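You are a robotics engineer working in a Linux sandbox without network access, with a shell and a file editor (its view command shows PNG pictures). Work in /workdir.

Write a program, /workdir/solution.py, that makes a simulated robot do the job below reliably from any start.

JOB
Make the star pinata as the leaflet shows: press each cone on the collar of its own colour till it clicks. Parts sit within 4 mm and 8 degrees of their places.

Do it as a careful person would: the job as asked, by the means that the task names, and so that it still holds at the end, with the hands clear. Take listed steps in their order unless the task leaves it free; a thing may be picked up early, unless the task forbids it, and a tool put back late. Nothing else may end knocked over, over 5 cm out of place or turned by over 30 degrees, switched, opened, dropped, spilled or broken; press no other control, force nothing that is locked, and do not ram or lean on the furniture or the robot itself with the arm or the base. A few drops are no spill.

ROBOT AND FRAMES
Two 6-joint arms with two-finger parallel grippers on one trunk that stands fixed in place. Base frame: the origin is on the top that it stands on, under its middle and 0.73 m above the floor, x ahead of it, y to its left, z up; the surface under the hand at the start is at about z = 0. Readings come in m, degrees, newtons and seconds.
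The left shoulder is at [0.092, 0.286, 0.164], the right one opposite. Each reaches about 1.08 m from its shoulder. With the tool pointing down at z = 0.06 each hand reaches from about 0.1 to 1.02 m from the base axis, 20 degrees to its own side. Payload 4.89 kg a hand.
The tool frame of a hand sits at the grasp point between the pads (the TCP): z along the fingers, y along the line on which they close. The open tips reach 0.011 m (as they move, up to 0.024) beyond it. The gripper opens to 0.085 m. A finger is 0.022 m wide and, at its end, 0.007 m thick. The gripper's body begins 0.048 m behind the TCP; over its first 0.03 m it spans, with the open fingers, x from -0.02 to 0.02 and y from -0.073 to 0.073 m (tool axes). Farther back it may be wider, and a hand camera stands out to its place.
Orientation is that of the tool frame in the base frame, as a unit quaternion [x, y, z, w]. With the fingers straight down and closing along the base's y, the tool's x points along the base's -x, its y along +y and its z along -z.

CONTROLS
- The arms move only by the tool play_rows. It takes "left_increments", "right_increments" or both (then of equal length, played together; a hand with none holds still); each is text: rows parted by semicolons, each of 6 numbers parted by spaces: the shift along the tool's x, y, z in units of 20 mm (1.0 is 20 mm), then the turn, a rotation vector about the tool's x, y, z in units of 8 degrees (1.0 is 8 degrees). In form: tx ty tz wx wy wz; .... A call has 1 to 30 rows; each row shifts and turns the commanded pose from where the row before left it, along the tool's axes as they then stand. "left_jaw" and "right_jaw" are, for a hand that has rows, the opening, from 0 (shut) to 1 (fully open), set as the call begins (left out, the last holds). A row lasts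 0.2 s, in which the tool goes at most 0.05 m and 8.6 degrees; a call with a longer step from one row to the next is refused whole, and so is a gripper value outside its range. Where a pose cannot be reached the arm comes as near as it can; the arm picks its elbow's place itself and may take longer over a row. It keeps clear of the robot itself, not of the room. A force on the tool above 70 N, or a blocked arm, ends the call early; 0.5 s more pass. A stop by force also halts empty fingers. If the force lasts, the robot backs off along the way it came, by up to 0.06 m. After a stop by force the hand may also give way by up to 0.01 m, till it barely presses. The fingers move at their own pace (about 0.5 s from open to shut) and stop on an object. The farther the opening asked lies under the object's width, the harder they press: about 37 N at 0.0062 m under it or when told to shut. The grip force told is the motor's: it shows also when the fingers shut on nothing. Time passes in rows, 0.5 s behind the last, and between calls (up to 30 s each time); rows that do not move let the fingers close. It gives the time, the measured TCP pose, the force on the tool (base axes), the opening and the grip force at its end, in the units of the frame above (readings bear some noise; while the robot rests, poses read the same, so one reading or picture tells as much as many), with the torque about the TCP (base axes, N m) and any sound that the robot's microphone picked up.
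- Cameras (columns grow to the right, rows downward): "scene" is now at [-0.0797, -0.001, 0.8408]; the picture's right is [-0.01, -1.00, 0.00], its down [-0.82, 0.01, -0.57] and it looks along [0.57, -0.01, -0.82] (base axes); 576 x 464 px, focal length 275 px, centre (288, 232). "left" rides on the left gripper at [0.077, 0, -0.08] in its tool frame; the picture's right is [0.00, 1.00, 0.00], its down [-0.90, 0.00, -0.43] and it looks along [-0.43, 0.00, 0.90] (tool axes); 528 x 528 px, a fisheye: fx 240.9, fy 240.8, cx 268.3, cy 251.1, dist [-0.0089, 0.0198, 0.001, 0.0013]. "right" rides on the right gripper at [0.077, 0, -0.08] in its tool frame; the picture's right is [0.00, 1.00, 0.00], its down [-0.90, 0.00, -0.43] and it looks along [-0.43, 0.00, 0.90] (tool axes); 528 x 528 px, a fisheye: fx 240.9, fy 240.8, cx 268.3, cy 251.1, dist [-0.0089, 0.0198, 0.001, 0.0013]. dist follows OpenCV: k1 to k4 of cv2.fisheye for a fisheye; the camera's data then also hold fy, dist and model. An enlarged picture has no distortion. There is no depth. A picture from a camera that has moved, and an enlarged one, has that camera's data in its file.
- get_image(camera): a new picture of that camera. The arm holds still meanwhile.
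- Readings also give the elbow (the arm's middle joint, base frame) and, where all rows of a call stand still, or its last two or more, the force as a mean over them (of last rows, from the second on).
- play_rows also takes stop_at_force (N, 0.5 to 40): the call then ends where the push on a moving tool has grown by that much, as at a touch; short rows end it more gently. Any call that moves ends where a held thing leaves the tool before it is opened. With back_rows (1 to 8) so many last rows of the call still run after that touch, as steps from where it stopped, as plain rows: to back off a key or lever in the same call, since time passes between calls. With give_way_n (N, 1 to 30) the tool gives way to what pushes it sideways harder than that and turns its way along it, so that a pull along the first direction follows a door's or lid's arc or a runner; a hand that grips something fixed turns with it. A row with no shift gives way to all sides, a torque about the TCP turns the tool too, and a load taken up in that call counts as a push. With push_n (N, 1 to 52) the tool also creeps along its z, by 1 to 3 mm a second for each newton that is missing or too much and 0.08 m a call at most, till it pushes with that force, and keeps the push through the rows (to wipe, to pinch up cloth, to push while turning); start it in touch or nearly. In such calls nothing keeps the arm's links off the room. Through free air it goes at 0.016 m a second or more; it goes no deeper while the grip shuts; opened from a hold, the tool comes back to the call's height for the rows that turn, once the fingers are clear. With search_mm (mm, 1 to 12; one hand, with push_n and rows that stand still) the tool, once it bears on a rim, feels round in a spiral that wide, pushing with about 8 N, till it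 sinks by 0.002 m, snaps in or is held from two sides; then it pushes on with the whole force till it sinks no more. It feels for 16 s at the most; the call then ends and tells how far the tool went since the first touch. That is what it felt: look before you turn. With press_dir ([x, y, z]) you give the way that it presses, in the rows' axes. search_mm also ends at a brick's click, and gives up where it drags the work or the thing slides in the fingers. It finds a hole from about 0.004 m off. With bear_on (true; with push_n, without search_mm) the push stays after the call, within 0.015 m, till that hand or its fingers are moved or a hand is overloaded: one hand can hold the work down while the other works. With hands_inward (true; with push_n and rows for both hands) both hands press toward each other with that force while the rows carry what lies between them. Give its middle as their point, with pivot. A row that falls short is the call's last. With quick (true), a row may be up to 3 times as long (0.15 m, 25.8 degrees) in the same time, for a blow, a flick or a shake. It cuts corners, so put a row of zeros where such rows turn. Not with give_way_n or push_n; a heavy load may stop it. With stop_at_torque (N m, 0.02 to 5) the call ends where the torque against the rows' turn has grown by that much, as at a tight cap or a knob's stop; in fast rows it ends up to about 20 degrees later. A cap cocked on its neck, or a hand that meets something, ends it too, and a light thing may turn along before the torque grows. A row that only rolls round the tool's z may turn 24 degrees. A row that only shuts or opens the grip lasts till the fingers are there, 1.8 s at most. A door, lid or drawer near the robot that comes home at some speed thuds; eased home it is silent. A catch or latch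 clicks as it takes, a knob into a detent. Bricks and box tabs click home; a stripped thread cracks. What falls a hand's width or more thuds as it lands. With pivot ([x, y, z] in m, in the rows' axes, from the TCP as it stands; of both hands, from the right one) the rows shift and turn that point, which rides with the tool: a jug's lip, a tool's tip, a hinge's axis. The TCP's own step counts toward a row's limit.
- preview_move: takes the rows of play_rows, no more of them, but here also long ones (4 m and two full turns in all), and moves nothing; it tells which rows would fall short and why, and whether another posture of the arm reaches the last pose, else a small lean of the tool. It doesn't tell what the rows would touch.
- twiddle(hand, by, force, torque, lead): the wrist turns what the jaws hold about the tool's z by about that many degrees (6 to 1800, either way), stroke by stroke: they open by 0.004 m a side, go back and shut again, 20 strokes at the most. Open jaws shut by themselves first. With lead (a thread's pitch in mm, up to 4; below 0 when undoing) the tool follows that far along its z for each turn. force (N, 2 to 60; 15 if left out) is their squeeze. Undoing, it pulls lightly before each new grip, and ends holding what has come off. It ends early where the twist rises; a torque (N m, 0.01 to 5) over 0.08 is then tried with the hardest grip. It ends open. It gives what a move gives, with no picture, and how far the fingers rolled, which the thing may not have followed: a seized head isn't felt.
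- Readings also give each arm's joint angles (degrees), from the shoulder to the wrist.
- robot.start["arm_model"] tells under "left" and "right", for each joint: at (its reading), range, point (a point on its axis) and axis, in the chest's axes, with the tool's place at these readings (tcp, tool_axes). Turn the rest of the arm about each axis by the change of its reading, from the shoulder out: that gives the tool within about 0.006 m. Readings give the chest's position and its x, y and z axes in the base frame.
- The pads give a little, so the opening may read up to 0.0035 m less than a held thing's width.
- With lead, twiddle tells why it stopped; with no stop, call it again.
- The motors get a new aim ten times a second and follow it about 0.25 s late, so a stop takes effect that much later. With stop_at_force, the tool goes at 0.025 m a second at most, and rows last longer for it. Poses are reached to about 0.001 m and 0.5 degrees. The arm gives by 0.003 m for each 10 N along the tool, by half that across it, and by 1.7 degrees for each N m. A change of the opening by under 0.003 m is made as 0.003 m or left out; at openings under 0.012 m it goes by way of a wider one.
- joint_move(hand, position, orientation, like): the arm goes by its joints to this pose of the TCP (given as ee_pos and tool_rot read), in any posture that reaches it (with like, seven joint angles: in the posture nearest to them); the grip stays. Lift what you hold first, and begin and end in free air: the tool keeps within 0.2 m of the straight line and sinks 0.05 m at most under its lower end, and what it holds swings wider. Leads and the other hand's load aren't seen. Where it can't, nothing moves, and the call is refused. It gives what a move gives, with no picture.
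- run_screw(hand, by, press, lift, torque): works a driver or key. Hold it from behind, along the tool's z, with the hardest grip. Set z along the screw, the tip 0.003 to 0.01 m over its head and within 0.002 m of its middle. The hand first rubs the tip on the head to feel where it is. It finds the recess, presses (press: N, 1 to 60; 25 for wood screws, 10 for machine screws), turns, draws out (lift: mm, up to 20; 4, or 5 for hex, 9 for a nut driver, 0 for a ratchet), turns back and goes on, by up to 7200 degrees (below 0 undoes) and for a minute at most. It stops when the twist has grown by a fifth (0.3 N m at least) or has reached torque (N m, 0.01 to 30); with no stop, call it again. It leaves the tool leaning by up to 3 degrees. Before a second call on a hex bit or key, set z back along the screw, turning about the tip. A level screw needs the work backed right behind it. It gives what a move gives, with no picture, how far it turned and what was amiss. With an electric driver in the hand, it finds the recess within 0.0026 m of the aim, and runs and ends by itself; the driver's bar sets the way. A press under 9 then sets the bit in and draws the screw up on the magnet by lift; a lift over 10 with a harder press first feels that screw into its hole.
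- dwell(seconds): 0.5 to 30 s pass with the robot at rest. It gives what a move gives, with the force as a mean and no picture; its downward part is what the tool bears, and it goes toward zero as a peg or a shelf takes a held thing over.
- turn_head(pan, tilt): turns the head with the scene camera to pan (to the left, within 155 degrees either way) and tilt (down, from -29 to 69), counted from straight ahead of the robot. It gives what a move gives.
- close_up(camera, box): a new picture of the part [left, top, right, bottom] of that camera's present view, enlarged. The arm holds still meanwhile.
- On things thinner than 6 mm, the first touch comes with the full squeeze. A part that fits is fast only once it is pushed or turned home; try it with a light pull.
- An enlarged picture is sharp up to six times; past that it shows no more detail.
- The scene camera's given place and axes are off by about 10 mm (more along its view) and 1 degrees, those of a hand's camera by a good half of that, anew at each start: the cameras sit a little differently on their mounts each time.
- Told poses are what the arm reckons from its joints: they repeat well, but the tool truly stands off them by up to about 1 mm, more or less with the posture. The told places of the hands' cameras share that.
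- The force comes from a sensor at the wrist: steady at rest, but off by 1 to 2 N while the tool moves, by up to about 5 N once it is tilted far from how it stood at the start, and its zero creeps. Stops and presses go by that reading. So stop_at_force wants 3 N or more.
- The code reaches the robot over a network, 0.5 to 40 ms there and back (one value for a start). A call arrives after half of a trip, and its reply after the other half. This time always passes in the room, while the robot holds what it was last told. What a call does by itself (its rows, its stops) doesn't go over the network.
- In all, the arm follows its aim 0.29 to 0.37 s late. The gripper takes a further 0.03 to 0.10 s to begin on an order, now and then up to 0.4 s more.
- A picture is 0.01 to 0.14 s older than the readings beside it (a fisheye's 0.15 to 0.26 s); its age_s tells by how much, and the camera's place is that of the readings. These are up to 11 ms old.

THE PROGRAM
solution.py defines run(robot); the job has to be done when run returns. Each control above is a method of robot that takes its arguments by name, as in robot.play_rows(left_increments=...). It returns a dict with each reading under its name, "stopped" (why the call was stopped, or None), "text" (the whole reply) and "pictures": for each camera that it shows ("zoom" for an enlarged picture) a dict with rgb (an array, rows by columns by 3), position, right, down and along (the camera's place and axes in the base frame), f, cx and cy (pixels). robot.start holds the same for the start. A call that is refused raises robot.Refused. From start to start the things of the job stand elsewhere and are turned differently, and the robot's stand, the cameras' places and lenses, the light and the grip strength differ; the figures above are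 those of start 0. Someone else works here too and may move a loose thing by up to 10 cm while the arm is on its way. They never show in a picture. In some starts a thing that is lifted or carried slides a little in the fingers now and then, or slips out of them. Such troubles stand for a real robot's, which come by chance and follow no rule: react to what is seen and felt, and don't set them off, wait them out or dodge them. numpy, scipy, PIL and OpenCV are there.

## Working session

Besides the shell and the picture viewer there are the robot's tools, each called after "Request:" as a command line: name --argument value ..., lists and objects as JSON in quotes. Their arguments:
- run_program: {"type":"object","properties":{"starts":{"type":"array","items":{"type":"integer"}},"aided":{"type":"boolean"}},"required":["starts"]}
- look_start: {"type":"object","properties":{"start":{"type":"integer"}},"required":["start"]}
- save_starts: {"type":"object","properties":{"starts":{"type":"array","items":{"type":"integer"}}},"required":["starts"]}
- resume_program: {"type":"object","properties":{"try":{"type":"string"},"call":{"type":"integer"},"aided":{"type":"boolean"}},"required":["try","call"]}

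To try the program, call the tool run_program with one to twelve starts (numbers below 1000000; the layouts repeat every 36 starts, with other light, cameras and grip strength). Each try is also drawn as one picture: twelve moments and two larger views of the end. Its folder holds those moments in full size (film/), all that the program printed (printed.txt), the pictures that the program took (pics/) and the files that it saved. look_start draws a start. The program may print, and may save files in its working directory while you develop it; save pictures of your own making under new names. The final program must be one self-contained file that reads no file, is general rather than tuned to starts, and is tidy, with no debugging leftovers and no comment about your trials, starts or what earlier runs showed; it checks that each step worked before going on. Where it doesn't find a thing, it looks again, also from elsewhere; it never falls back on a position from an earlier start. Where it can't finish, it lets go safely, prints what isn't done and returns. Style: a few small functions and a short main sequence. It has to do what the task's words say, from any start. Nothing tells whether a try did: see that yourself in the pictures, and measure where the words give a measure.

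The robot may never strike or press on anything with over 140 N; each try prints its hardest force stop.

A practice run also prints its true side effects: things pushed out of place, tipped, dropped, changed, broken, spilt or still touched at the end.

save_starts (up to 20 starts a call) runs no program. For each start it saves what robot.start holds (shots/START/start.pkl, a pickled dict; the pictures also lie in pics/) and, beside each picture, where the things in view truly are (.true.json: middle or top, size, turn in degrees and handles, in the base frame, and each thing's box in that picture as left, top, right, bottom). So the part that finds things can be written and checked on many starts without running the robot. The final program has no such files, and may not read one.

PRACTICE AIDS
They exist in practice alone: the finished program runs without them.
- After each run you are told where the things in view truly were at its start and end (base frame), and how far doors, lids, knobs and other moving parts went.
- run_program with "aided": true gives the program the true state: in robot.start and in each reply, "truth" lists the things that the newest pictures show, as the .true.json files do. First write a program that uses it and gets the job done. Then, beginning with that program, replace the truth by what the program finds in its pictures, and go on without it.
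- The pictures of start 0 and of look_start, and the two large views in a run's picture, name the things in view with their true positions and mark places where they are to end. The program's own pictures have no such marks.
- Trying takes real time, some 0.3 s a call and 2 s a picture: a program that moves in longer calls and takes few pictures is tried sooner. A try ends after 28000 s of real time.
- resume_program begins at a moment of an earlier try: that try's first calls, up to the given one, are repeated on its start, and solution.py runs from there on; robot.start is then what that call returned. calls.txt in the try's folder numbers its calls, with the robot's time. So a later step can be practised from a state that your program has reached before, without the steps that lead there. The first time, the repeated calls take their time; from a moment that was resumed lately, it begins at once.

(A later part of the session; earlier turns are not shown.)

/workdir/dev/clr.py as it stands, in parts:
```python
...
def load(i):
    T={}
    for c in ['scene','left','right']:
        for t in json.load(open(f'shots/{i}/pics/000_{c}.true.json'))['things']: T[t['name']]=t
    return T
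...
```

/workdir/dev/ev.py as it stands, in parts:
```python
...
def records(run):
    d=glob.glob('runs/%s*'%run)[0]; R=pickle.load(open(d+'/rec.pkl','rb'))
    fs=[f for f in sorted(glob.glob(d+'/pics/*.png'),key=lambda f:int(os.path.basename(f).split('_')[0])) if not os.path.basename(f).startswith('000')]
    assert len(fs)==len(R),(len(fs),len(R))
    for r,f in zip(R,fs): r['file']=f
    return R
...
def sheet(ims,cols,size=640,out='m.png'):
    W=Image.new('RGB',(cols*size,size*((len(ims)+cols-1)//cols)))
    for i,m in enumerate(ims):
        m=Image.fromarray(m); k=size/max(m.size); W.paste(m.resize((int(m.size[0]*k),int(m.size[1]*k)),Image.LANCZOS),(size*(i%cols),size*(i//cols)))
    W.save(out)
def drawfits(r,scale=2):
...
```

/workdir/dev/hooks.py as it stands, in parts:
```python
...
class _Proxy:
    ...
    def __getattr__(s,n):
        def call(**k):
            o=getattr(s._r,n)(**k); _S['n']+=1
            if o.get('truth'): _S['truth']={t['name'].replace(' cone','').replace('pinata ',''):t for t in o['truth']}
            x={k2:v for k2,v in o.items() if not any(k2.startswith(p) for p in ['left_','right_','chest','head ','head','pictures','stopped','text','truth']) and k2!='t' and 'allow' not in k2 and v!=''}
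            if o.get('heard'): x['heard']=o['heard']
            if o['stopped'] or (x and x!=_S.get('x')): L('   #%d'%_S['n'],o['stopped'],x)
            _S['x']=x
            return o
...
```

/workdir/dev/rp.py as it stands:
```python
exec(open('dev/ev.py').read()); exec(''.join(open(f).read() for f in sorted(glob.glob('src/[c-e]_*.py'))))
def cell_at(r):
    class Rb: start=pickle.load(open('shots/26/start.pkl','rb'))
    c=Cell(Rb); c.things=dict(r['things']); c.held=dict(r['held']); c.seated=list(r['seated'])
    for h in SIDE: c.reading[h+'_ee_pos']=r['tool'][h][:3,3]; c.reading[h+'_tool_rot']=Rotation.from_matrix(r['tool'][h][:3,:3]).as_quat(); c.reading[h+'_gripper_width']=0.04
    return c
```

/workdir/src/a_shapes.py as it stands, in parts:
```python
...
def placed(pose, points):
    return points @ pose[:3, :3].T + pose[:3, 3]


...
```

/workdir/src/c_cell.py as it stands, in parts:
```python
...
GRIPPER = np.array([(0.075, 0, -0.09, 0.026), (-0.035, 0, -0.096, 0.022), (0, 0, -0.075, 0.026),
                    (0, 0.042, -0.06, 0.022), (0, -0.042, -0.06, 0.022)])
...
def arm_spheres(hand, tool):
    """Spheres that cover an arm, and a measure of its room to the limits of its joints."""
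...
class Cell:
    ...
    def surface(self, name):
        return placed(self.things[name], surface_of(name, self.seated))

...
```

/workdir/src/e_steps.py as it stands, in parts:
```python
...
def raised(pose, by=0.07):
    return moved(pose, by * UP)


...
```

```bash
cd /workdir; for r in 017 018 019; do echo == $r; grep -E "TROUBLE|END|Traceback|Error|heard|#[0-9]+ [a-zN]" runs/$r*/debug.txt | cut -c1-200; done
```

```text
== 017
runs/017_start0/debug.txt:  141    #65 None {'heard': 'snap'}
runs/017_start0/debug.txt:  216    #106 None {'heard': 'snap'}
runs/017_start0/debug.txt:  287    #145 None {'heard': 'snap'}
runs/017_start0/debug.txt:  340    #177 None {'heard': 'snap'}
runs/017_start0/debug.txt:  419    #220 None {'heard': 'snap'}
runs/017_start0/debug.txt:  493    #261 None {'heard': 'snap'}
runs/017_start0/debug.txt:  537    #286 stopped in row 4 (left hand): the force on the tool changed by as much as was asked; the commanded pose now lies on the row's line, as far along as the tool got
runs/017_start0/debug.txt:  544   TROUBLE in line_up the pink collar is not before the cone
runs/017_start0/debug.txt:  544   TROUBLE in fit_cone the pink collar is not before the cone
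runs/017_start0/debug.txt:  586   TROUBLE in line_up the pink collar is not before the cone
runs/017_start0/debug.txt:  586   TROUBLE in fit_cone the pink collar is not before the cone
runs/017_start0/debug.txt:  628   TROUBLE in line_up the pink collar is not before the cone
runs/017_start0/debug.txt:  628   TROUBLE in fit_cone the pink collar is not before the cone
runs/017_start0/debug.txt:  655    #336 stopped in row 11 (left hand): the force on the tool changed by as much as was asked; the commanded pose now lies on the row's line, as far along as the tool go
runs/017_start0/debug.txt:  673    #346 stopped in row 4 (left hand): the force on the tool changed by as much as was asked; the commanded pose now lies on the row's line, as far along as the tool got
runs/017_start0/debug.txt:  679    #351 stopped in row 4 (left hand): the force on the tool changed by as much as was asked; the commanded pose now lies on the row's line, as far along as the tool got
runs/017_start0/debug.txt:  684   TROUBLE in line_up the pink collar is not before the cone
runs/017_start0/debug.txt:  684   TROUBLE in fit_cone the pink collar is not before the cone
runs/017_start0/debug.txt:  693    #357 stopped in row 10 (left hand): the force on the tool changed by as much as was asked; the commanded pose now lies on the row's line, as far along as the tool go
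runs/017_start0/debug.txt:  704 END calls 361 pictures 78 real 942
runs/017_start26/debug.txt:  137    #63 None {'heard': 'snap'}
runs/017_start26/debug.txt:  213    #106 None {'heard': 'snap'}
runs/017_start26/debug.txt:  290    #149 None {'heard': 'snap'}
runs/017_start26/debug.txt:  345    #182 None {'heard': 'snap'}
runs/017_start26/debug.txt:  424    #224 None {'heard': 'snap'}
runs/017_start26/debug.txt:  501    #265 None {'heard': 'snap'}
runs/017_start26/debug.txt:  543   TROUBLE in line_up the pink collar is not before the cone
runs/017_start26/debug.txt:  543   TROUBLE in fit_cone the pink collar is not before the cone
runs/017_start26/debug.txt:  585   TROUBLE in line_up the pink collar is not before the cone
runs/017_start26/debug.txt:  585   TROUBLE in fit_cone the pink collar is not before the cone
runs/017_start26/debug.txt:  628   TROUBLE in line_up the pink collar is not before the cone
runs/017_start26/debug.txt:  628   TROUBLE in fit_cone the pink collar is not before the cone
runs/017_start26/debug.txt:  670   TROUBLE in line_up the pink collar is not before the cone
runs/017_start26/debug.txt:  670   TROUBLE in fit_cone the pink collar is not before the cone
runs/017_start26/debug.txt:  690 END calls 344 pictures 72 real 919
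runs/017_start3/debug.txt:   95    #40 stopped in row 6 (left hand): the arm was blocked; the commanded pose is now the measured one {'stops so far': 1}
runs/017_start3/debug.txt:   96   TROUBLE in grasp the left hand met something
runs/017_start3/debug.txt:   96   TROUBLE in pick_up the left hand met something
runs/017_start3/debug.txt:   96   TROUBLE in fit_cone the left hand met something
runs/017_start3/debug.txt:  110    #46 None {'stops so far': 1}
runs/017_start3/debug.txt:  120    #49 None {'stops so far': 1}
runs/017_start3/debug.txt:  122    #50 stopped in row 6 (left hand): the arm was blocked (forearm on something outside); the commanded pose is now the measured one {'stops so far': 2}
runs/017_start3/debug.txt:  123   TROUBLE in grasp the left hand met something
runs/017_start3/debug.txt:  123   TROUBLE in pick_up the left hand met something
runs/017_start3/debug.txt:  123   TROUBLE in fit_cone the left hand met something
runs/017_start3/debug.txt:  136    #56 None {'stops so far': 2}
runs/017_start3/debug.txt:  147    #59 None {'stops so far': 2}
runs/017_start3/debug.txt:  149    #60 stopped in row 9 (left hand): the arm was blocked; the commanded pose is now the measured one {'stops so far': 3}
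runs/017_start3/debug.txt:  156    #65 None {'stops so far': 3}
runs/017_start3/debug.txt:  178    #72 None {'stops so far': 3}
runs/017_start3/debug.txt:  204    #81 None {'stops so far': 3}
runs/017_start3/debug.txt:  213    #86 None {'stops so far': 3}
runs/017_start3/debug.txt:  222    #91 None {'stops so far': 3}
runs/017_start3/debug.txt:  226    #93 None {'stops so far': 3}
runs/017_start3/debug.txt:  236    #99 None {'heard': 'snap', 'stops so far': 3}
runs/017_start3/debug.txt:  237    #100 None {'stops so far': 3}
runs/017_start3/debug.txt:  244    #106 None {'stops so far': 3}
runs/017_start3/debug.txt:  256    #111 None {'stops so far': 3}
runs/017_start3/debug.txt:  263    #113 None {'stops so far': 3}
runs/017_start3/debug.txt:  285    #122 None {'stops so far': 3}
runs/017_start3/debug.txt:  295    #127 None {'stops so far': 3}
runs/017_start3/debug.txt:  304    #132 None {'stops so far': 3}
runs/017_start3/debug.txt:  307    #134 None {'stops so far': 3}
runs/017_start3/debug.txt:  308    #136 None {'stops so far': 3}
runs/017_start3/debug.txt:  319    #143 None {'heard': 'snap', 'stops so far': 3}
runs/017_start3/debug.txt:  320    #144 None {'stops so far': 3}
runs/017_start3/debug.txt:  329    #151 None {'stops so far': 3}
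runs/017_start3/debug.txt:  340    #156 None {'stops so far': 3}
runs/017_start3/debug.txt:  347    #158 None {'stops so far': 3}
runs/017_start3/debug.txt:  365    #166 None {'stops so far': 3}
runs/017_start3/debug.txt:  375    #171 None {'stops so far': 3}
runs/017_start3/debug.txt:  384    #176 None {'stops so far': 3}
runs/017_start3/debug.txt:  387    #178 None {'stops so far': 3}
runs/017_start3/debug.txt:  398    #185 None {'heard': 'snap', 'stops so far': 3}
runs/017_start3/debug.txt:  399    #186 None {'stops so far': 3}
runs/017_start3/debug.txt:  406    #192 None {'stops so far': 3}
runs/017_start3/debug.txt:  418    #197 None {'stops so far': 3}
runs/017_start3/debug.txt:  422    #199 None {'stops so far': 3}
runs/017_start3/debug.txt:  431    #204 None {'stops so far': 3}
runs/017_start3/debug.txt:  440    #209 None {'stops so far': 3}
runs/017_start3/debug.txt:  443    #211 None {'stops so far': 3}
runs/017_start3/debug.txt:  452    #217 None {'heard': 'snap', 'stops so far': 3}
runs/017_start3/debug.txt:  453    #218 None {'stops so far': 3}
runs/017_start3/debug.txt:  461    #224 None {'stops so far': 3}
runs/017_start3/debug.txt:  472    #229 None {'stops so far': 3}
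runs/017_start3/debug.txt:  481    #232 None {'stops so far': 3}
runs/017_start3/debug.txt:  500    #240 None {'stops so far': 3}
runs/017_start3/debug.txt:  510    #245 None {'stops so far': 3}
runs/017_start3/debug.txt:  518    #250 None {'stops so far': 3}
runs/017_start3/debug.txt:  522    #252 None {'stops so far': 3}
runs/017_start3/debug.txt:  524    #254 None {'stops so far': 3}
runs/017_start3/debug.txt:  533    #260 None {'heard': 'snap', 'stops so far': 3}
runs/017_start3/debug.txt:  534    #261 None {'stops so far': 3}
runs/017_start3/debug.txt:  542    #267 None {'stops so far': 3}
runs/017_start3/debug.txt:  553    #272 None {'stops so far': 3}
runs/017_start3/debug.txt:  559    #274 None {'stops so far': 3}
runs/017_start3/debug.txt:  576    #282 None {'stops so far': 3}
runs/017_start3/debug.txt:  586    #287 None {'stops so far': 3}
runs/017_start3/debug.txt:  594    #292 None {'stops so far': 3}
runs/017_start3/debug.txt:  597    #294 None {'stops so far': 3}
runs/017_start3/debug.txt:  608    #301 None {'heard': 'snap', 'stops so far': 3}
runs/017_start3/debug.txt:  609    #302 None {'stops so far': 3}
runs/017_start3/debug.txt:  618    #309 None {'stops so far': 3}
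runs/017_start3/debug.txt:  629    #314 None {'stops so far': 3}
runs/017_start3/debug.txt:  634    #316 None {'stops so far': 3}
runs/017_start3/debug.txt:  643    #321 None {'stops so far': 3}
runs/017_start3/debug.txt:  652    #324 None {'stops so far': 3}
runs/017_start3/debug.txt:  653    #326 None {'stops so far': 3}
runs/017_start3/debug.txt:  655    #327 stopped in row 10 (left hand): the force on the tool changed by as much as was asked; the commanded pose now lies on the row's line, as far along as the tool go
runs/017_start3/debug.txt:  664    #333 None {'heard': 'snap', 'stops so far': 3}
runs/017_start3/debug.txt:  665    #334 None {'stops so far': 3}
runs/017_start3/debug.txt:  669    #337 None {'left hand out of reach, approached as far as the arm can': "row 2 (row 2: the arm would meet the robot's body; short by 0.018 m and 0.0 degrees)", 'stops
runs/017_start3/debug.txt:  670    #339 None {'left hand out of reach, approached as far as the arm can': "row 1 (row 1: the arm would meet the robot's body; short by 0.027 m and 0.0 degrees)", 'stops
runs/017_start3/debug.txt:  672   TROUBLE in fit_cone the left hand did not get there (out of reach)
runs/017_start3/debug.txt:  672    #340 None {'stops so far': 3}
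runs/017_start3/debug.txt:  673    #341 None {'left hand out of reach, approached as far as the arm can': "row 1 (row 1: the arm would meet the robot's body; short by 0.018 m and 0.0 degrees)", 'stops
runs/017_start3/debug.txt:  674    #342 None {'left hand out of reach, approached as far as the arm can': "row 1 (row 1: the arm would meet the robot's body; short by 0.029 m and 0.0 degrees)", 'stops
runs/017_start3/debug.txt:  675   TROUBLE in recover the left hand did not get there (out of reach)
runs/017_start3/debug.txt:  675    #343 None {'stops so far': 3}
runs/017_start3/debug.txt:  676    #344 None {'left hand out of reach, approached as far as the arm can': "row 1 (row 1: the arm would meet the robot's body; short by 0.018 m and 0.0 degrees)", 'stops
runs/017_start3/debug.txt:  677    #345 None {'left hand out of reach, approached as far as the arm can': "row 1 (row 1: the arm would meet the robot's body; short by 0.029 m and 0.0 degrees)", 'stops
runs/017_start3/debug.txt:  678   TROUBLE in recover the left hand did not get there (out of reach)
runs/017_start3/debug.txt:  678    #346 None {'stops so far': 3}
runs/017_start3/debug.txt:  680    #347 None {'left hand out of reach, approached as far as the arm can': "row 1 (row 1: the arm would meet the robot's body; short by 0.018 m and 0.0 degrees)", 'stops
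runs/017_start3/debug.txt:  681    #348 None {'left hand out of reach, approached as far as the arm can': "row 1 (row 1: the arm would meet the robot's body; short by 0.029 m and 0.0 degrees)", 'stops
runs/017_start3/debug.txt:  682   TROUBLE in recover the left hand did not get there (out of reach)
runs/017_start3/debug.txt:  682    #349 None {'stops so far': 3}
runs/017_start3/debug.txt:  683    #350 None {'left hand out of reach, approached as far as the arm can': "row 1 (row 1: the arm would meet the robot's body; short by 0.018 m and 0.0 degrees)", 'stops
runs/017_start3/debug.txt:  684    #351 None {'left hand out of reach, approached as far as the arm can': "row 1 (row 1: the arm would meet the robot's body; short by 0.029 m and 0.0 degrees)", 'stops
runs/017_start3/debug.txt:  685   TROUBLE in recover the left hand did not get there (out of reach)
runs/017_start3/debug.txt:  685    #352 None {'stops so far': 3}
runs/017_start3/debug.txt:  687    #353 None {'left hand out of reach, approached as far as the arm can': "row 1 (row 1: the arm would meet the robot's body; short by 0.018 m and 0.0 degrees)", 'stops
runs/017_start3/debug.txt:  688    #354 None {'left hand out of reach, approached as far as the arm can': "row 1 (row 1: the arm would meet the robot's body; short by 0.029 m and 0.0 degrees)", 'stops
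runs/017_start3/debug.txt:  689   TROUBLE in recover the left hand did not get there (out of reach)
runs/017_start3/debug.txt:  689    #355 None {'stops so far': 3}
runs/017_start3/debug.txt:  690    #356 None {'left hand out of reach, approached as far as the arm can': "row 1 (row 1: the arm would meet the robot's body; short by 0.018 m and 0.0 degrees)", 'stops
runs/017_start3/debug.txt:  691    #357 None {'left hand out of reach, approached as far as the arm can': "row 1 (row 1: the arm would meet the robot's body; short by 0.029 m and 0.0 degrees)", 'stops
runs/017_start3/debug.txt:  692   TROUBLE in recover the left hand did not get there (out of reach)
runs/017_start3/debug.txt:  692    #358 None {'stops so far': 3}
runs/017_start3/debug.txt:  694    #359 None {'left hand out of reach, approached as far as the arm can': "row 1 (row 1: the arm would meet the robot's body; short by 0.018 m and 0.0 degrees)", 'stops
runs/017_start3/debug.txt:  695    #360 None {'left hand out of reach, approached as far as the arm can': "row 1 (row 1: the arm would meet the robot's body; short by 0.029 m and 0.0 degrees)", 'stops
runs/017_start3/debug.txt:  696   TROUBLE in recover the left hand did not get there (out of reach)
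runs/017_start3/debug.txt:  696    #362 None {'stops so far': 3}
runs/017_start3/debug.txt:  729 END calls 374 pictures 69 real 950
== 018
== 019grep: runs/018*/debug.txt: No such file or directory
grep: runs/019*/debug.txt: No such file or directory
```

```bash
cd /workdir && sed -i "s/and k2!='t' and 'allow' not in k2/and k2 not in('t','stops so far') and 'allow' not in k2/; s/L('   #%d'%_S\['n'\],o\['stopped'\],x)/L('   #%d'%_S['n'],str(o['stopped']).split('; the comm')[0],x)/" dev/hooks.py
sed -n '/fit_cone pink/,$p' runs/017_start26/debug.txt | head -24 | cut -c1-150; echo; sed -n '/fit_cone pink/,$p' runs/017_start3/debug.txt | grep -v "stops so far': 3}" | head -36 | cut -c1-150; echo; sed -n '17,60p' runs/017_start3/debug.txt | grep -v "None {'stops" | cut -c1-150
```

```text
  520 fit_cone pink #275
  520 pick_up left pink #276
  525   spot p56 look_at pink [0.96, 0.37] (606,472,19) 6 err(1.4,0.5,-0.2) tilt 97.9/98
  525 grasp left #278
  532   width 0.0376 30.0 off (0.1,0.1,0.7) F [0.7 0.4 0.2]
  534   fit p57 pick_up pink 0.95 moved (-0.2,0.3,-2.3) (-0.0,-1.4,-0.3) err(0.6,0.6,-1.6) tilt 96.5/98
  534 line_up left #283
  543   fit p58 line_up pink 0.97 moved (-0.1,-0.6,0.4) (0.0,1.6,0.1) err(1.0,0.4,1.5) tilt 1.4/1
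  543   fit p58 line_up ball 0.23 moved (-7.9,0.9,0.5) (-0.0,-0.1,0.1) err(-3.7,-2.6,-2.0) yaw -0.2
  543   TROUBLE in line_up the pink collar is not before the cone
  543   TROUBLE in fit_cone the pink collar is not before the cone
  543 recover #286
  543 put_aside left #286
  563 fit_cone pink #292
  563 pick_up left pink #293
  568   spot p60 look_at pink [0.99, 0.38] (606,490,19) -0 err(1.2,0.3,0.6) tilt 97.3/98
  568 grasp left #295
  574   width 0.0373 27.5 off (0.5,0.6,-0.6) F [0.1 0.4 0.4]
  576   fit p61 pick_up pink 0.97 moved (-0.3,0.4,-1.7) (-0.0,-0.6,-0.4) err(1.3,0.5,-1.3) tilt 96.6/98
  576 line_up left #300
  585   fit p62 line_up pink 0.95 moved (0.3,-0.2,0.8) (0.0,1.3,0.0) err(0.9,-0.2,1.1) tilt 1.6/1
  585   fit p62 line_up ball 0.18 moved (-0.0,-0.3,0.0) (0.0,-0.0,-0.0) err(4.4,0.4,-3.0) yaw -0.3
  585   TROUBLE in line_up the pink collar is not before the cone
  585   TROUBLE in fit_cone the pink collar is not before the cone

  629 fit_cone pink #312
  629 pick_up left pink #313
  634   spot p62 look_at pink [0.97, 0.38] (610,374,17) 6 err(1.2,-0.4,-2.9) tilt 97.8/98
  634 grasp left #315
  641   width 0.0372 27.6 off (0.7,0.2,0.7) F [-0.8 -0.9  3. ]
  643   fit p63 pick_up pink 0.98 moved (-0.3,0.3,0.4) (0.0,-0.2,0.2) err(0.3,0.6,-1.5) tilt 97.6/98
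  643 line_up left #320
  652   fit p64 line_up pink 0.95 moved (0.2,-0.4,0.7) (-0.0,0.8,-0.2) err(0.8,0.6,0.4) tilt 0.8/0
  652   fit p64 line_up ball 0.45 moved (-6.2,0.2,0.5) (0.0,-0.0,0.1) err(-3.6,-1.9,-0.6) yaw 0.5
  653   fit p65 line_up pink 0.97 moved (0.0,0.2,0.4) (-0.0,0.3,-0.0) err(1.3,0.9,0.2) tilt 0.6/1
  653   fit p65 line_up ball 0.45 moved (-1.1,0.1,0.1) (-0.0,-0.0,0.0) err(-4.6,-2.3,-0.5) yaw 0.5
  655 push_home left #326
  659     push_home (603.2,-49.7,191.9) F [-0.1  3.6  5.5] other [1.  0.5 1.9] w 0.038 29.8
  660     push_home (603.4,-49.5,191.3) F [0.3 3.9 9.4] other [1.3 0.5 1.9] w 0.038 28.9
  661     push_home (603.9,-49.1,190.6) F [ 1.   4.1 13.3] other [1.3 0.7 1.8] w 0.038 29.0
  662     push_home (604.7,-49.4,189.4) F [ 1.9  7.2 16.8] other [1.  0.8 1.9] w 0.038 29.1
  664     push_home (605.2,-48.5,188.1) F [ 3.4  6.9 19.8] other [1.1 0.6 1.8] w 0.038 28.9
  665     push_home (606.0,-47.6,185.7) F [ 5.5  5.1 20.6] other [1.2 0.6 1.8] w 0.038 29.9
  666     relax (607.2,-47.8,185.6) F [1.4 5.3 8.2] other [1.1 0.6 2. ] w 0.038 29.5
  668     relax (607.5,-47.6,185.6) F [0.2 3.5 0.9] other [1.4 0.6 1.9] w 0.038 30.3
  670 check_seat left pink #337
  670   fit p66 sits_right ball 0.81 moved (5.6,-1.0,-0.4) (0.0,0.2,-0.7) err(0.8,0.6,-0.8) yaw -0.1
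  670   fit p66 sits_right pink 0.90 moved (0.4,-0.0,-0.1) (0.0,0.0,0.4) err(1.2,0.8,0.5) tilt 0.4/0
  672   TROUBLE in fit_cone the left hand did not get there (out of reach)
  672 recover #339
  675   TROUBLE in recover the left hand did not get there (out of reach)
  675 recover #342
  678   TROUBLE in recover the left hand did not get there (out of reach)
  678 recover #345
  682   TROUBLE in recover the left hand did not get there (out of reach)
  682 recover #348
  685   TROUBLE in recover the left hand did not get there (out of reach)
  685 recover #351
  689   TROUBLE in recover the left hand did not get there (out of reach)
  689 recover #354
  692   TROUBLE in recover the left hand did not get there (out of reach)

   49   spot p9 get_ready leaflet [] (175,-57,0) 3 err(7.0,3.0) yaw 0.0
   49   spot p10 place_leaflet leaflet [] (175,-57,0) 3 err(7.0,3.0) yaw 0.0
   49 carry_leaflet #21
   58 grasp right #23
   64   width 0.0028 35.2 off (0.5,0.4,-0.8) F [ 1.  -0.9  1.7]
   82   spot p11 place_leaflet leaflet [] (190,0,0) -0 
   82 fit_cone blue #34
   82   spot p12 survey pink [0.81, 0.23] (427,104,32) -154 err(-0.3,-1.6,5.1) tilt 92.0/98
   82 pick_up left pink #35
   93   spot p13 look_at pink [0.93, 0.4] (426,105,29) -156 err(-1.3,-0.2,0.7) tilt 98.1/98
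   93 grasp left #38
   95    #40 stopped in row 6 (left hand): the arm was blocked; the commanded pose is now the measured one {'stops so far': 1}
   96   TROUBLE in grasp the left hand met something
   96   TROUBLE in pick_up the left hand met something
   96   TROUBLE in fit_cone the left hand met something
   96 recover #40
  110 fit_cone blue #44
  110   spot p14 survey pink [0.83, 0.52] (429,105,29) -155 err(2.0,-0.8,1.6) tilt 92.0/98
  110 pick_up left pink #45
  120   spot p15 look_at pink [0.93, 0.43] (426,105,29) -156 err(-1.4,-0.4,0.6) tilt 98.1/98
  120 grasp left #48
  122    #50 stopped in row 6 (left hand): the arm was blocked (forearm on something outside); the commanded pose is now the measured one {'stops so f
  123   TROUBLE in grasp the left hand met something
  123   TROUBLE in pick_up the left hand met something
  123   TROUBLE in fit_cone the left hand met something
  123 recover #50
  136 fit_cone blue #54
  136   spot p16 survey pink [0.81, 0.5] (430,105,29) -154 err(2.3,-0.9,1.4) tilt 92.0/98
  136 pick_up left pink #55
  147   spot p17 look_at pink [0.93, 0.4] (426,105,29) -156 err(-1.2,-0.2,0.6) tilt 98.0/98
  147 grasp left #58
  149    #60 stopped in row 9 (left hand): the arm was blocked; the commanded pose is now the measured one {'stops so far': 3}
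  154   width 0.0356 23.1 off (0.3,0.2,15.1) F [-0.4  2.2 -0.3]
  156   fit p18 pick_up pink 0.89 moved (0.3,-0.3,-3.0) (0.0,-1.8,-0.1) err(-1.1,0.3,-1.5) tilt 96.2/98
  156 put_aside left #64
  174 hold_ball right blue #69
  174 turn_ball right #69
  178   spot p19 look_at ball [0.84] (620,18,68) 152 err(0.5,0.1,0.2) yaw -0.2
  178 grasp right #71
```

View /workdir/runs/017_start3/film.png

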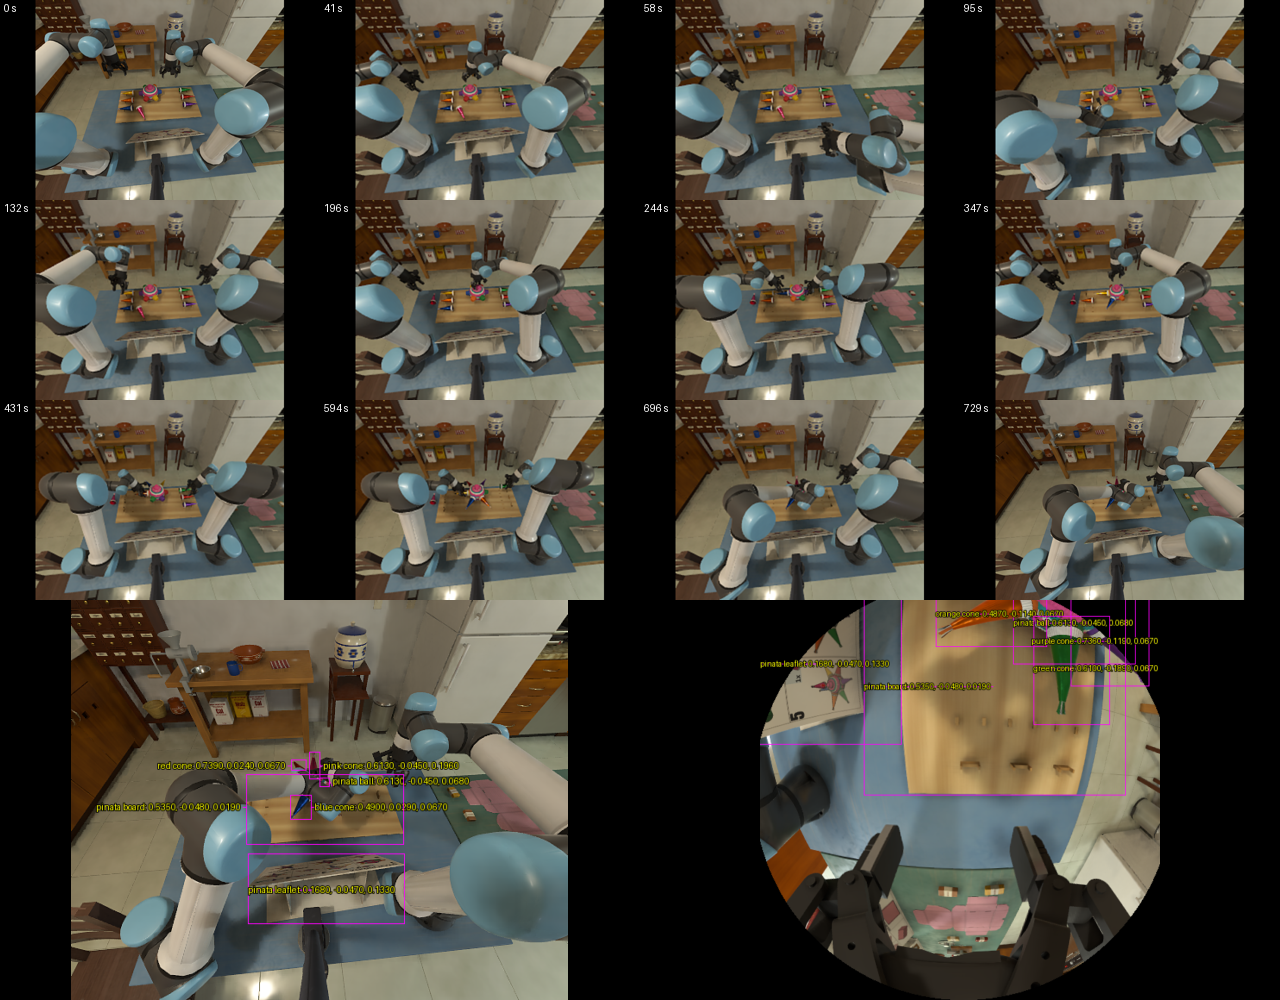

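```bash
cd /workdir && ls runs/017_start3/film; sed -n '34,42p' runs/017_start3/calls.txt | cut -c1-200; cat dev/kin.py; python3 - <<'E'
exec(open('dev/ev.py').read())
import glob
fs=sorted(glob.glob('runs/017_start3/film/*'))
R=records('017_start26')
sheet([np.array(Image.open(fs[3]).convert('RGB')),np.array(Image.open(fs[10]).convert('RGB')),drawfits(R[58]),drawfits(records('017_start3')[66])],2,800)
E
```

```text
00_0s.png
01_41s.png
02_58s.png
03_95s.png
04_132s.png
05_196s.png
06_244s.png
07_347s.png
08_431s.png
09_594s.png
10_696s.png
11_729s.png
34 82.2 s get_image
35 82.4 s close_up
36 88.6 s play_rows
37 93.3 s play_rows
38 93.3 s close_up
39 94.9 s play_rows
40 96.5 s play_rows
41 98.0 s play_rows
42 99.8 s play_rows
import numpy as np, json, sys
sys.path.insert(0,'dev')
from base import *
def ik(h,p,R):
    sg=1 if h=='left' else -1
    B=np.array([0.06,0.42*sg,0.164]); a=R[:,2]; W=p-0.242*a; d=W-B
    th=np.arctan2(d[1],d[0])+sg*np.arcsin(min(1,0.134/np.hypot(d[0],d[1])))
    out=np.array([np.cos(th),np.sin(th),0]); n=sg*np.array([np.sin(th),-np.cos(th),0])
    u=sg*np.cross(n,a); u/=np.linalg.norm(u)
    W2=W-0.1*u; r,z=(W2-B)@out,W2[2]-B[2]; D=np.hypot(r,z)
    A=np.arccos(np.clip((0.425**2+D*D-0.392**2)/(2*0.425*D),-1,1)); e=np.arctan2(z,r)+A
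    q3=180-np.degrees(np.arccos(np.clip((0.425**2+0.392**2-D*D)/(2*0.425*0.392),-1,1)))
    S=B+0.138*n; E=S+0.425*(out*np.cos(e)+[0,0,np.sin(e)])
    q2=90-np.degrees(e)
    q7=sg*np.degrees(np.arctan2(R[:,1]@u,-R[:,0]@u))
    pitch=np.degrees(np.arctan2(u[2],u@out))
    return dict(q=np.round([-sg*np.degrees(th),q2,q3,q2+q3+pitch,np.degrees(np.arccos(a@n)),q7],1),S=S,E=E,W=W,W2=W2,W1=W2-0.127*n,E1=E-0.131*n,D=D,u=u,n=n)
def leaf_dist(P,L):
    q=(P-[L[0],L[1],0])@Rz(L[2])-[0.0965,0,0]
    al=q@[-0.5,0,0.866]; no=q@[0.866,0,0.5]
    return np.sqrt(np.maximum(np.abs(al-0.151)-0.151,0)**2+np.maximum(np.abs(q[:,1])-0.21,0)**2+np.maximum(np.abs(no+0.003)-0.003,0)**2)
def arm_clear(h,p,R,L):
    k=ik(h,p,R); t=np.linspace(0,1,30)[:,None]
    seg=lambda a,b,r:(leaf_dist(a+(b-a)*t,L)-r).min()
    return min(seg(k['S'],k['E'],0.05),seg(k['E1'],k['W1'],0.04),seg(k['W1'],k['W2'],0.045),seg(k['W2']-0.02*k['u'],k['W'],0.045),seg(k['W'],p-0.1*R[:,2],0.045))
if __name__=='__main__':
    for h,p,q,J in [('left',[0.6233,0.4143,0.321],[0,1,0,0],[-13.2,7.6,85.7,93.2,90,-13.2]),('right',[0.601,-0.2154,0.3035],[0,1,0.001,-0.001],[7.3,9.8,85.6,95.3,89.9,7.3]),
      ('right',[0.4996,-0.1501,0.2697],[-0.001,0.905,-0.001,-0.425],[12.0,30.1,64.5,44.9,80.9,7.7]),('right',[0.592,-0.0567,0.2129],[0.965,0.192,0.087,-0.156],'q7 limit')]:
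        print(ik(h,np.array(p),Rot.from_quat(q).as_matrix())['q'],J)
    L=(0.2,-0.002,2)
    for p,psi in [([0.5911,-0.027,0.3027],100),([0.6194,0.0086,0.3021],180),([0.5859,0.0423,0.3033],270)]:
        print(psi,arm_clear('right',np.array(p),tool(psi,-25.5),L),arm_clear('right',np.array(p),tool(psi,-25.5),(0.193,0.021,2)))
    p0,p1=np.array([0.6194,0.0086,0.3021]),np.array([0.5859,0.0423,0.3033])
    for t in np.linspace(0,1,6):
        R=tool(180+90*t,-25.5);p=p0+(p1-p0)*t; print(t,arm_clear('right',p,R,L),arm_clear('right',p,R,(0.193,0.021,2)),ik('right',p,R)['q'])
```

View /workdir/m.png

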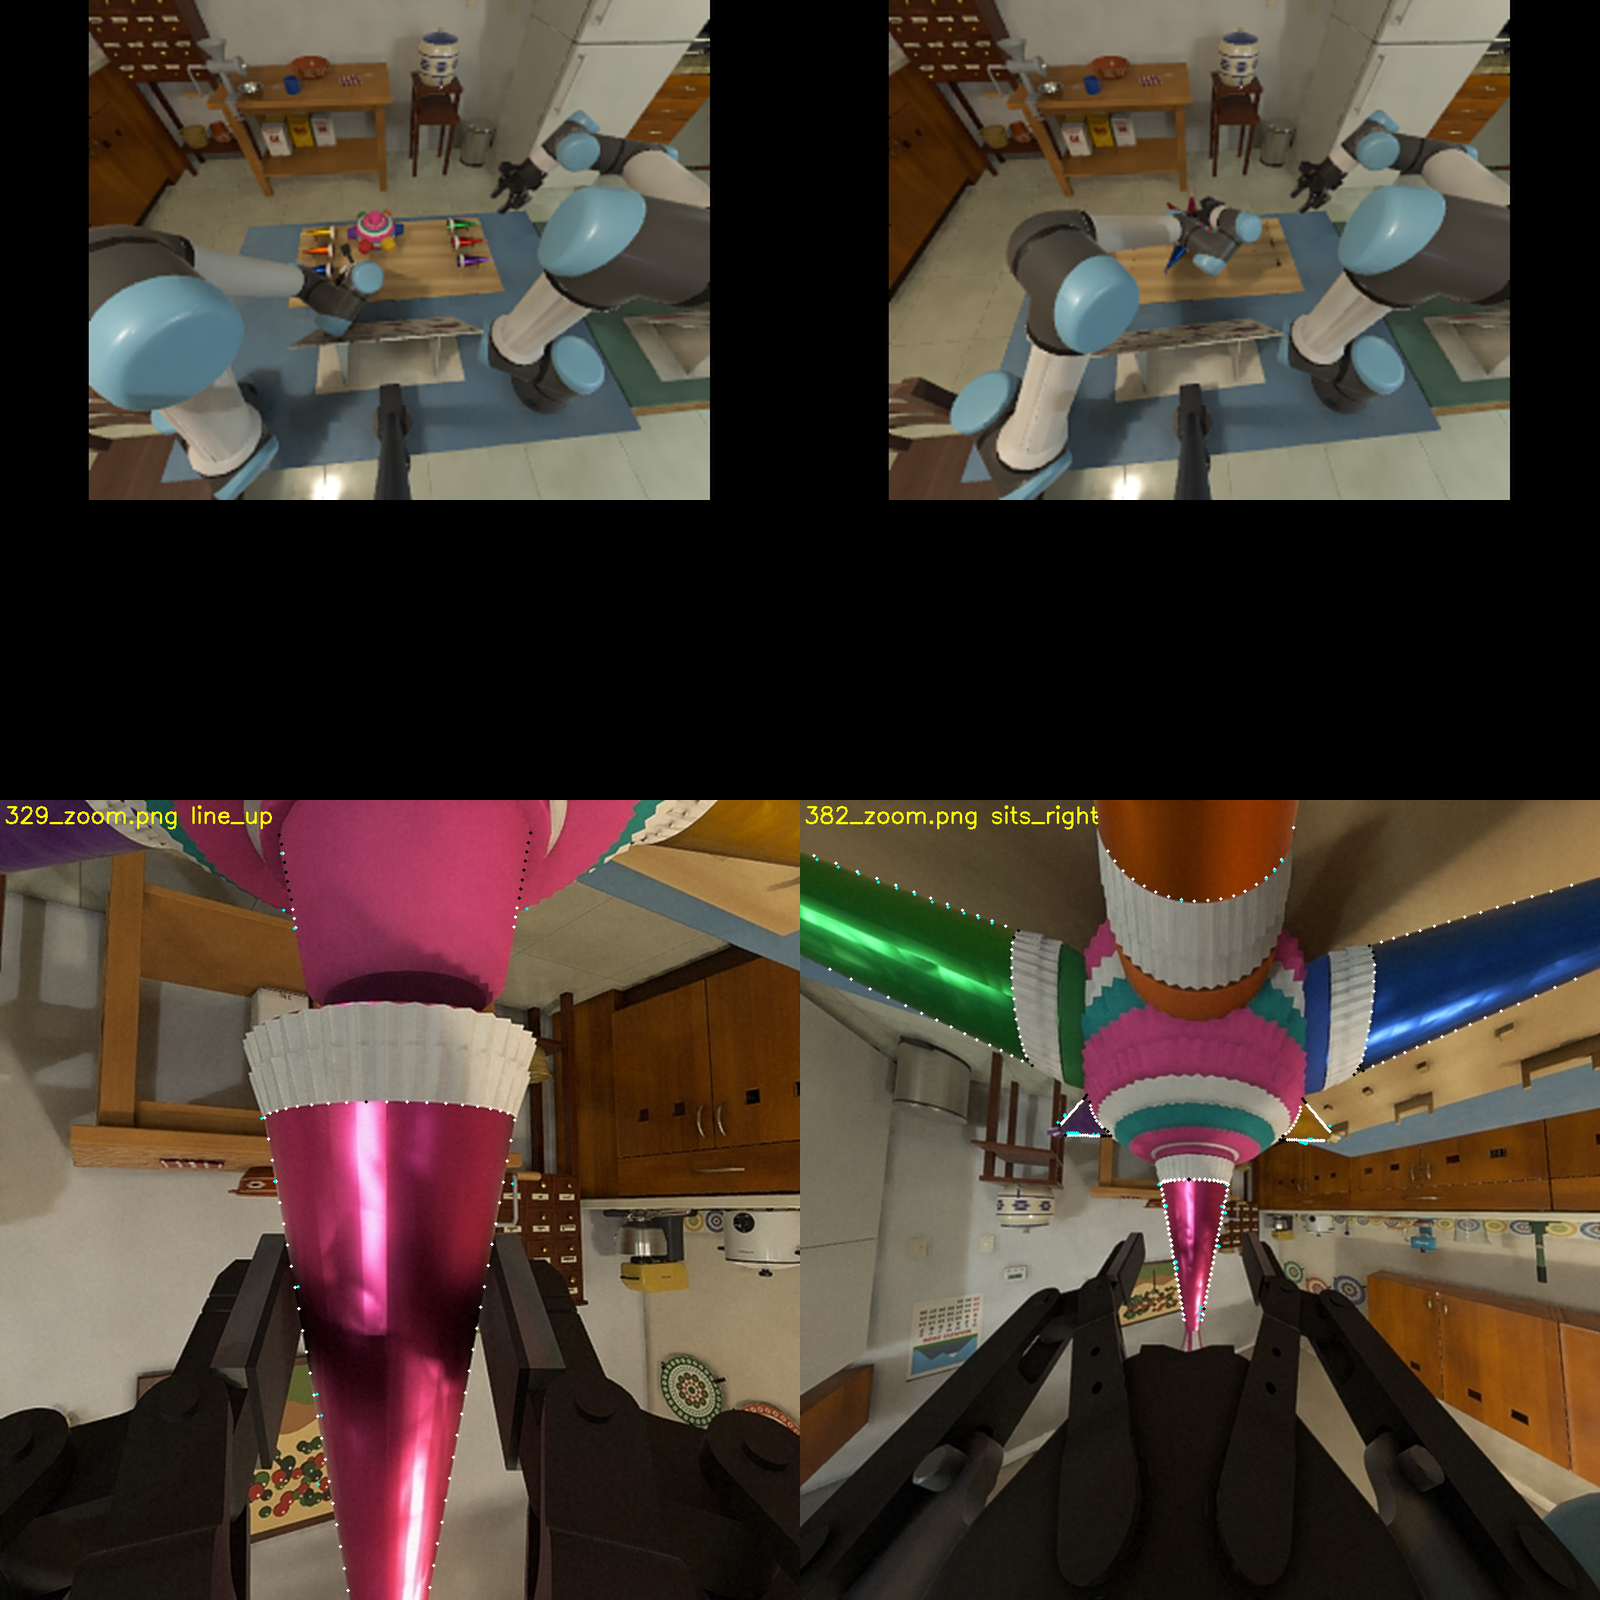

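```bash
cd /workdir && cat > /tmp/t.py <<'E'
exec(open('dev/rp.py').read())
R=records('017_start3'); r=R[17]; c=cell_at(r); 
print(r['truth'].get('leaflet'), R[16]['truth'].get('leaflet'))
c.things['pink']=r['fits'][0][4] if r['fits'][0][5]>r['fits'][1][5] else r['fits'][1][4]
tool=r['tool']['left']; print(tool.round(3), c.things['leaflet'][:3,3])
for dz in (0.07,0.0227,0.0076):
    t=raised(tool,dz-0.07); S,room=arm_spheres('left',t); d=cdist(S[:,:3],c.surface('leaflet')).min(1)
    k=d.argsort()[:4]; print(dz,len(S),k,d[k].round(3),S[k[0],:3].round(3),room, c.surface('leaflet')[cdist(S[k[:1],:3],c.surface('leaflet')).argmin()].round(3))
print(S[-16:,:3].round(3))
r=R[66]; t=r['tool']['left']; print(t.round(3)); S,room=arm_spheres('left',t); G=placed(t,GRIPPER[:,:3]); print(room,cdist(G,S[20:34,:3]).min(1)); print(S[:,:3].round(3)[::3])
E
python3 /tmp/t.py; python3 - <<'E'
import pickle
s=pickle.load(open('/workdir/shots/3/start.pkl','rb')); print(s['arm_model']['left'])
E
```

```text
{'name': 'pinata leaflet', 'centre': [0.177, -0.002, 0.133], 'size': [0.42, 0.193, 0.265], 'yaw': 91.0, 'tilt': 0, 'foot_top_z': [0.0, 0.265]} None
[[ 0.763  0.435  0.479  0.43 ]
 [ 0.367 -0.901  0.233  0.105]
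 [ 0.533 -0.003 -0.846  0.098]
 [ 0.     0.     0.     1.   ]] [1.90000000e-01 2.18575158e-16 0.00000000e+00]
0.07 53 [43 42 41 44] [0.096 0.096 0.11  0.116] [0.238 0.108 0.276] 0.1617053127104381 [0.155 0.11  0.227]
0.0227 53 [43 42 41 44] [0.073 0.073 0.086 0.092] [0.238 0.108 0.229] 0.14955267528072325 [0.175 0.11  0.192]
0.0076 53 [43 42 41 44] [0.065 0.065 0.079 0.085] [0.238 0.108 0.214] 0.14698139195508003 [0.18  0.11  0.184]
[[0.317 0.208 0.214]
 [0.301 0.188 0.214]
 [0.285 0.168 0.214]
 [0.27  0.148 0.214]
 [0.254 0.128 0.214]
 [0.238 0.108 0.214]
 [0.238 0.108 0.214]
 [0.257 0.093 0.221]
 [0.276 0.078 0.227]
 [0.295 0.063 0.234]
 [0.314 0.048 0.24 ]
 [0.314 0.048 0.24 ]
 [0.328 0.055 0.216]
 [0.342 0.062 0.191]
 [0.356 0.069 0.166]
 [0.37  0.076 0.141]]
[[-0.414 -0.494  0.765  0.595]
 [-0.241  0.87   0.431 -0.055]
 [-0.878 -0.006 -0.479  0.193]
 [ 0.     0.     0.     1.   ]]
0.2090458993195633 [0.23845271 0.19966541 0.21432819 0.18795573 0.2574415 ]
[[-0.042  0.327  0.164]
 [-0.007  0.289  0.232]
 [ 0.028  0.251  0.3  ]
 [ 0.062  0.214  0.368]
 [ 0.097  0.176  0.435]
 [ 0.132  0.138  0.503]
 [ 0.17   0.174  0.503]
 [ 0.228  0.227  0.503]
 [ 0.259  0.194  0.47 ]
 [ 0.304  0.144  0.42 ]
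 [ 0.35   0.094  0.37 ]
 [ 0.396  0.044  0.32 ]
 [ 0.441 -0.005  0.27 ]
 [ 0.404 -0.04   0.27 ]
 [ 0.348 -0.091  0.27 ]
 [ 0.379 -0.125  0.29 ]
 [ 0.41  -0.159  0.309]
 [ 0.477 -0.121  0.267]]
{'at': [8.5, -1.0, 0.0, 86.42, 85.37, 89.87, 8.48], 'range': [[-170.0, 170.0], [-95.0, 112.0], [0.0, 0.0], [2.0, 164.0], [-66.0, 273.0], [-170.0, 170.0], [-175.0, 175.0]], 'point': [[0.06, 0.42, 0.0], [0.0396, 0.2835, 0.0], [0.0396, 0.2835, 0.0], [0.0516, 0.4142, 0.425], [0.4381, 0.3564, 0.4563], [0.4193, 0.2308, 0.4563], [0.5181, 0.2158, 0.3562]], 'axis': [[0.0, 0.0, -1.0], [0.1478, 0.989, 0.0], [0.0, 0.0, 0.0], [0.1478, 0.989, 0.0], [-0.1478, -0.989, 0.0], [0.989, -0.1478, -0.0009], [0.0012, 0.0021, 1.0]], 'slides': [False, False, False, False, False, False, False], 'tcp': [0.5179, 0.2155, 0.2141], 'tool_axes': [[-1.0, 0.0003, 0.0012], [0.0003, 1.0, -0.0021], [-0.0012, -0.0021, -1.0]]}
```

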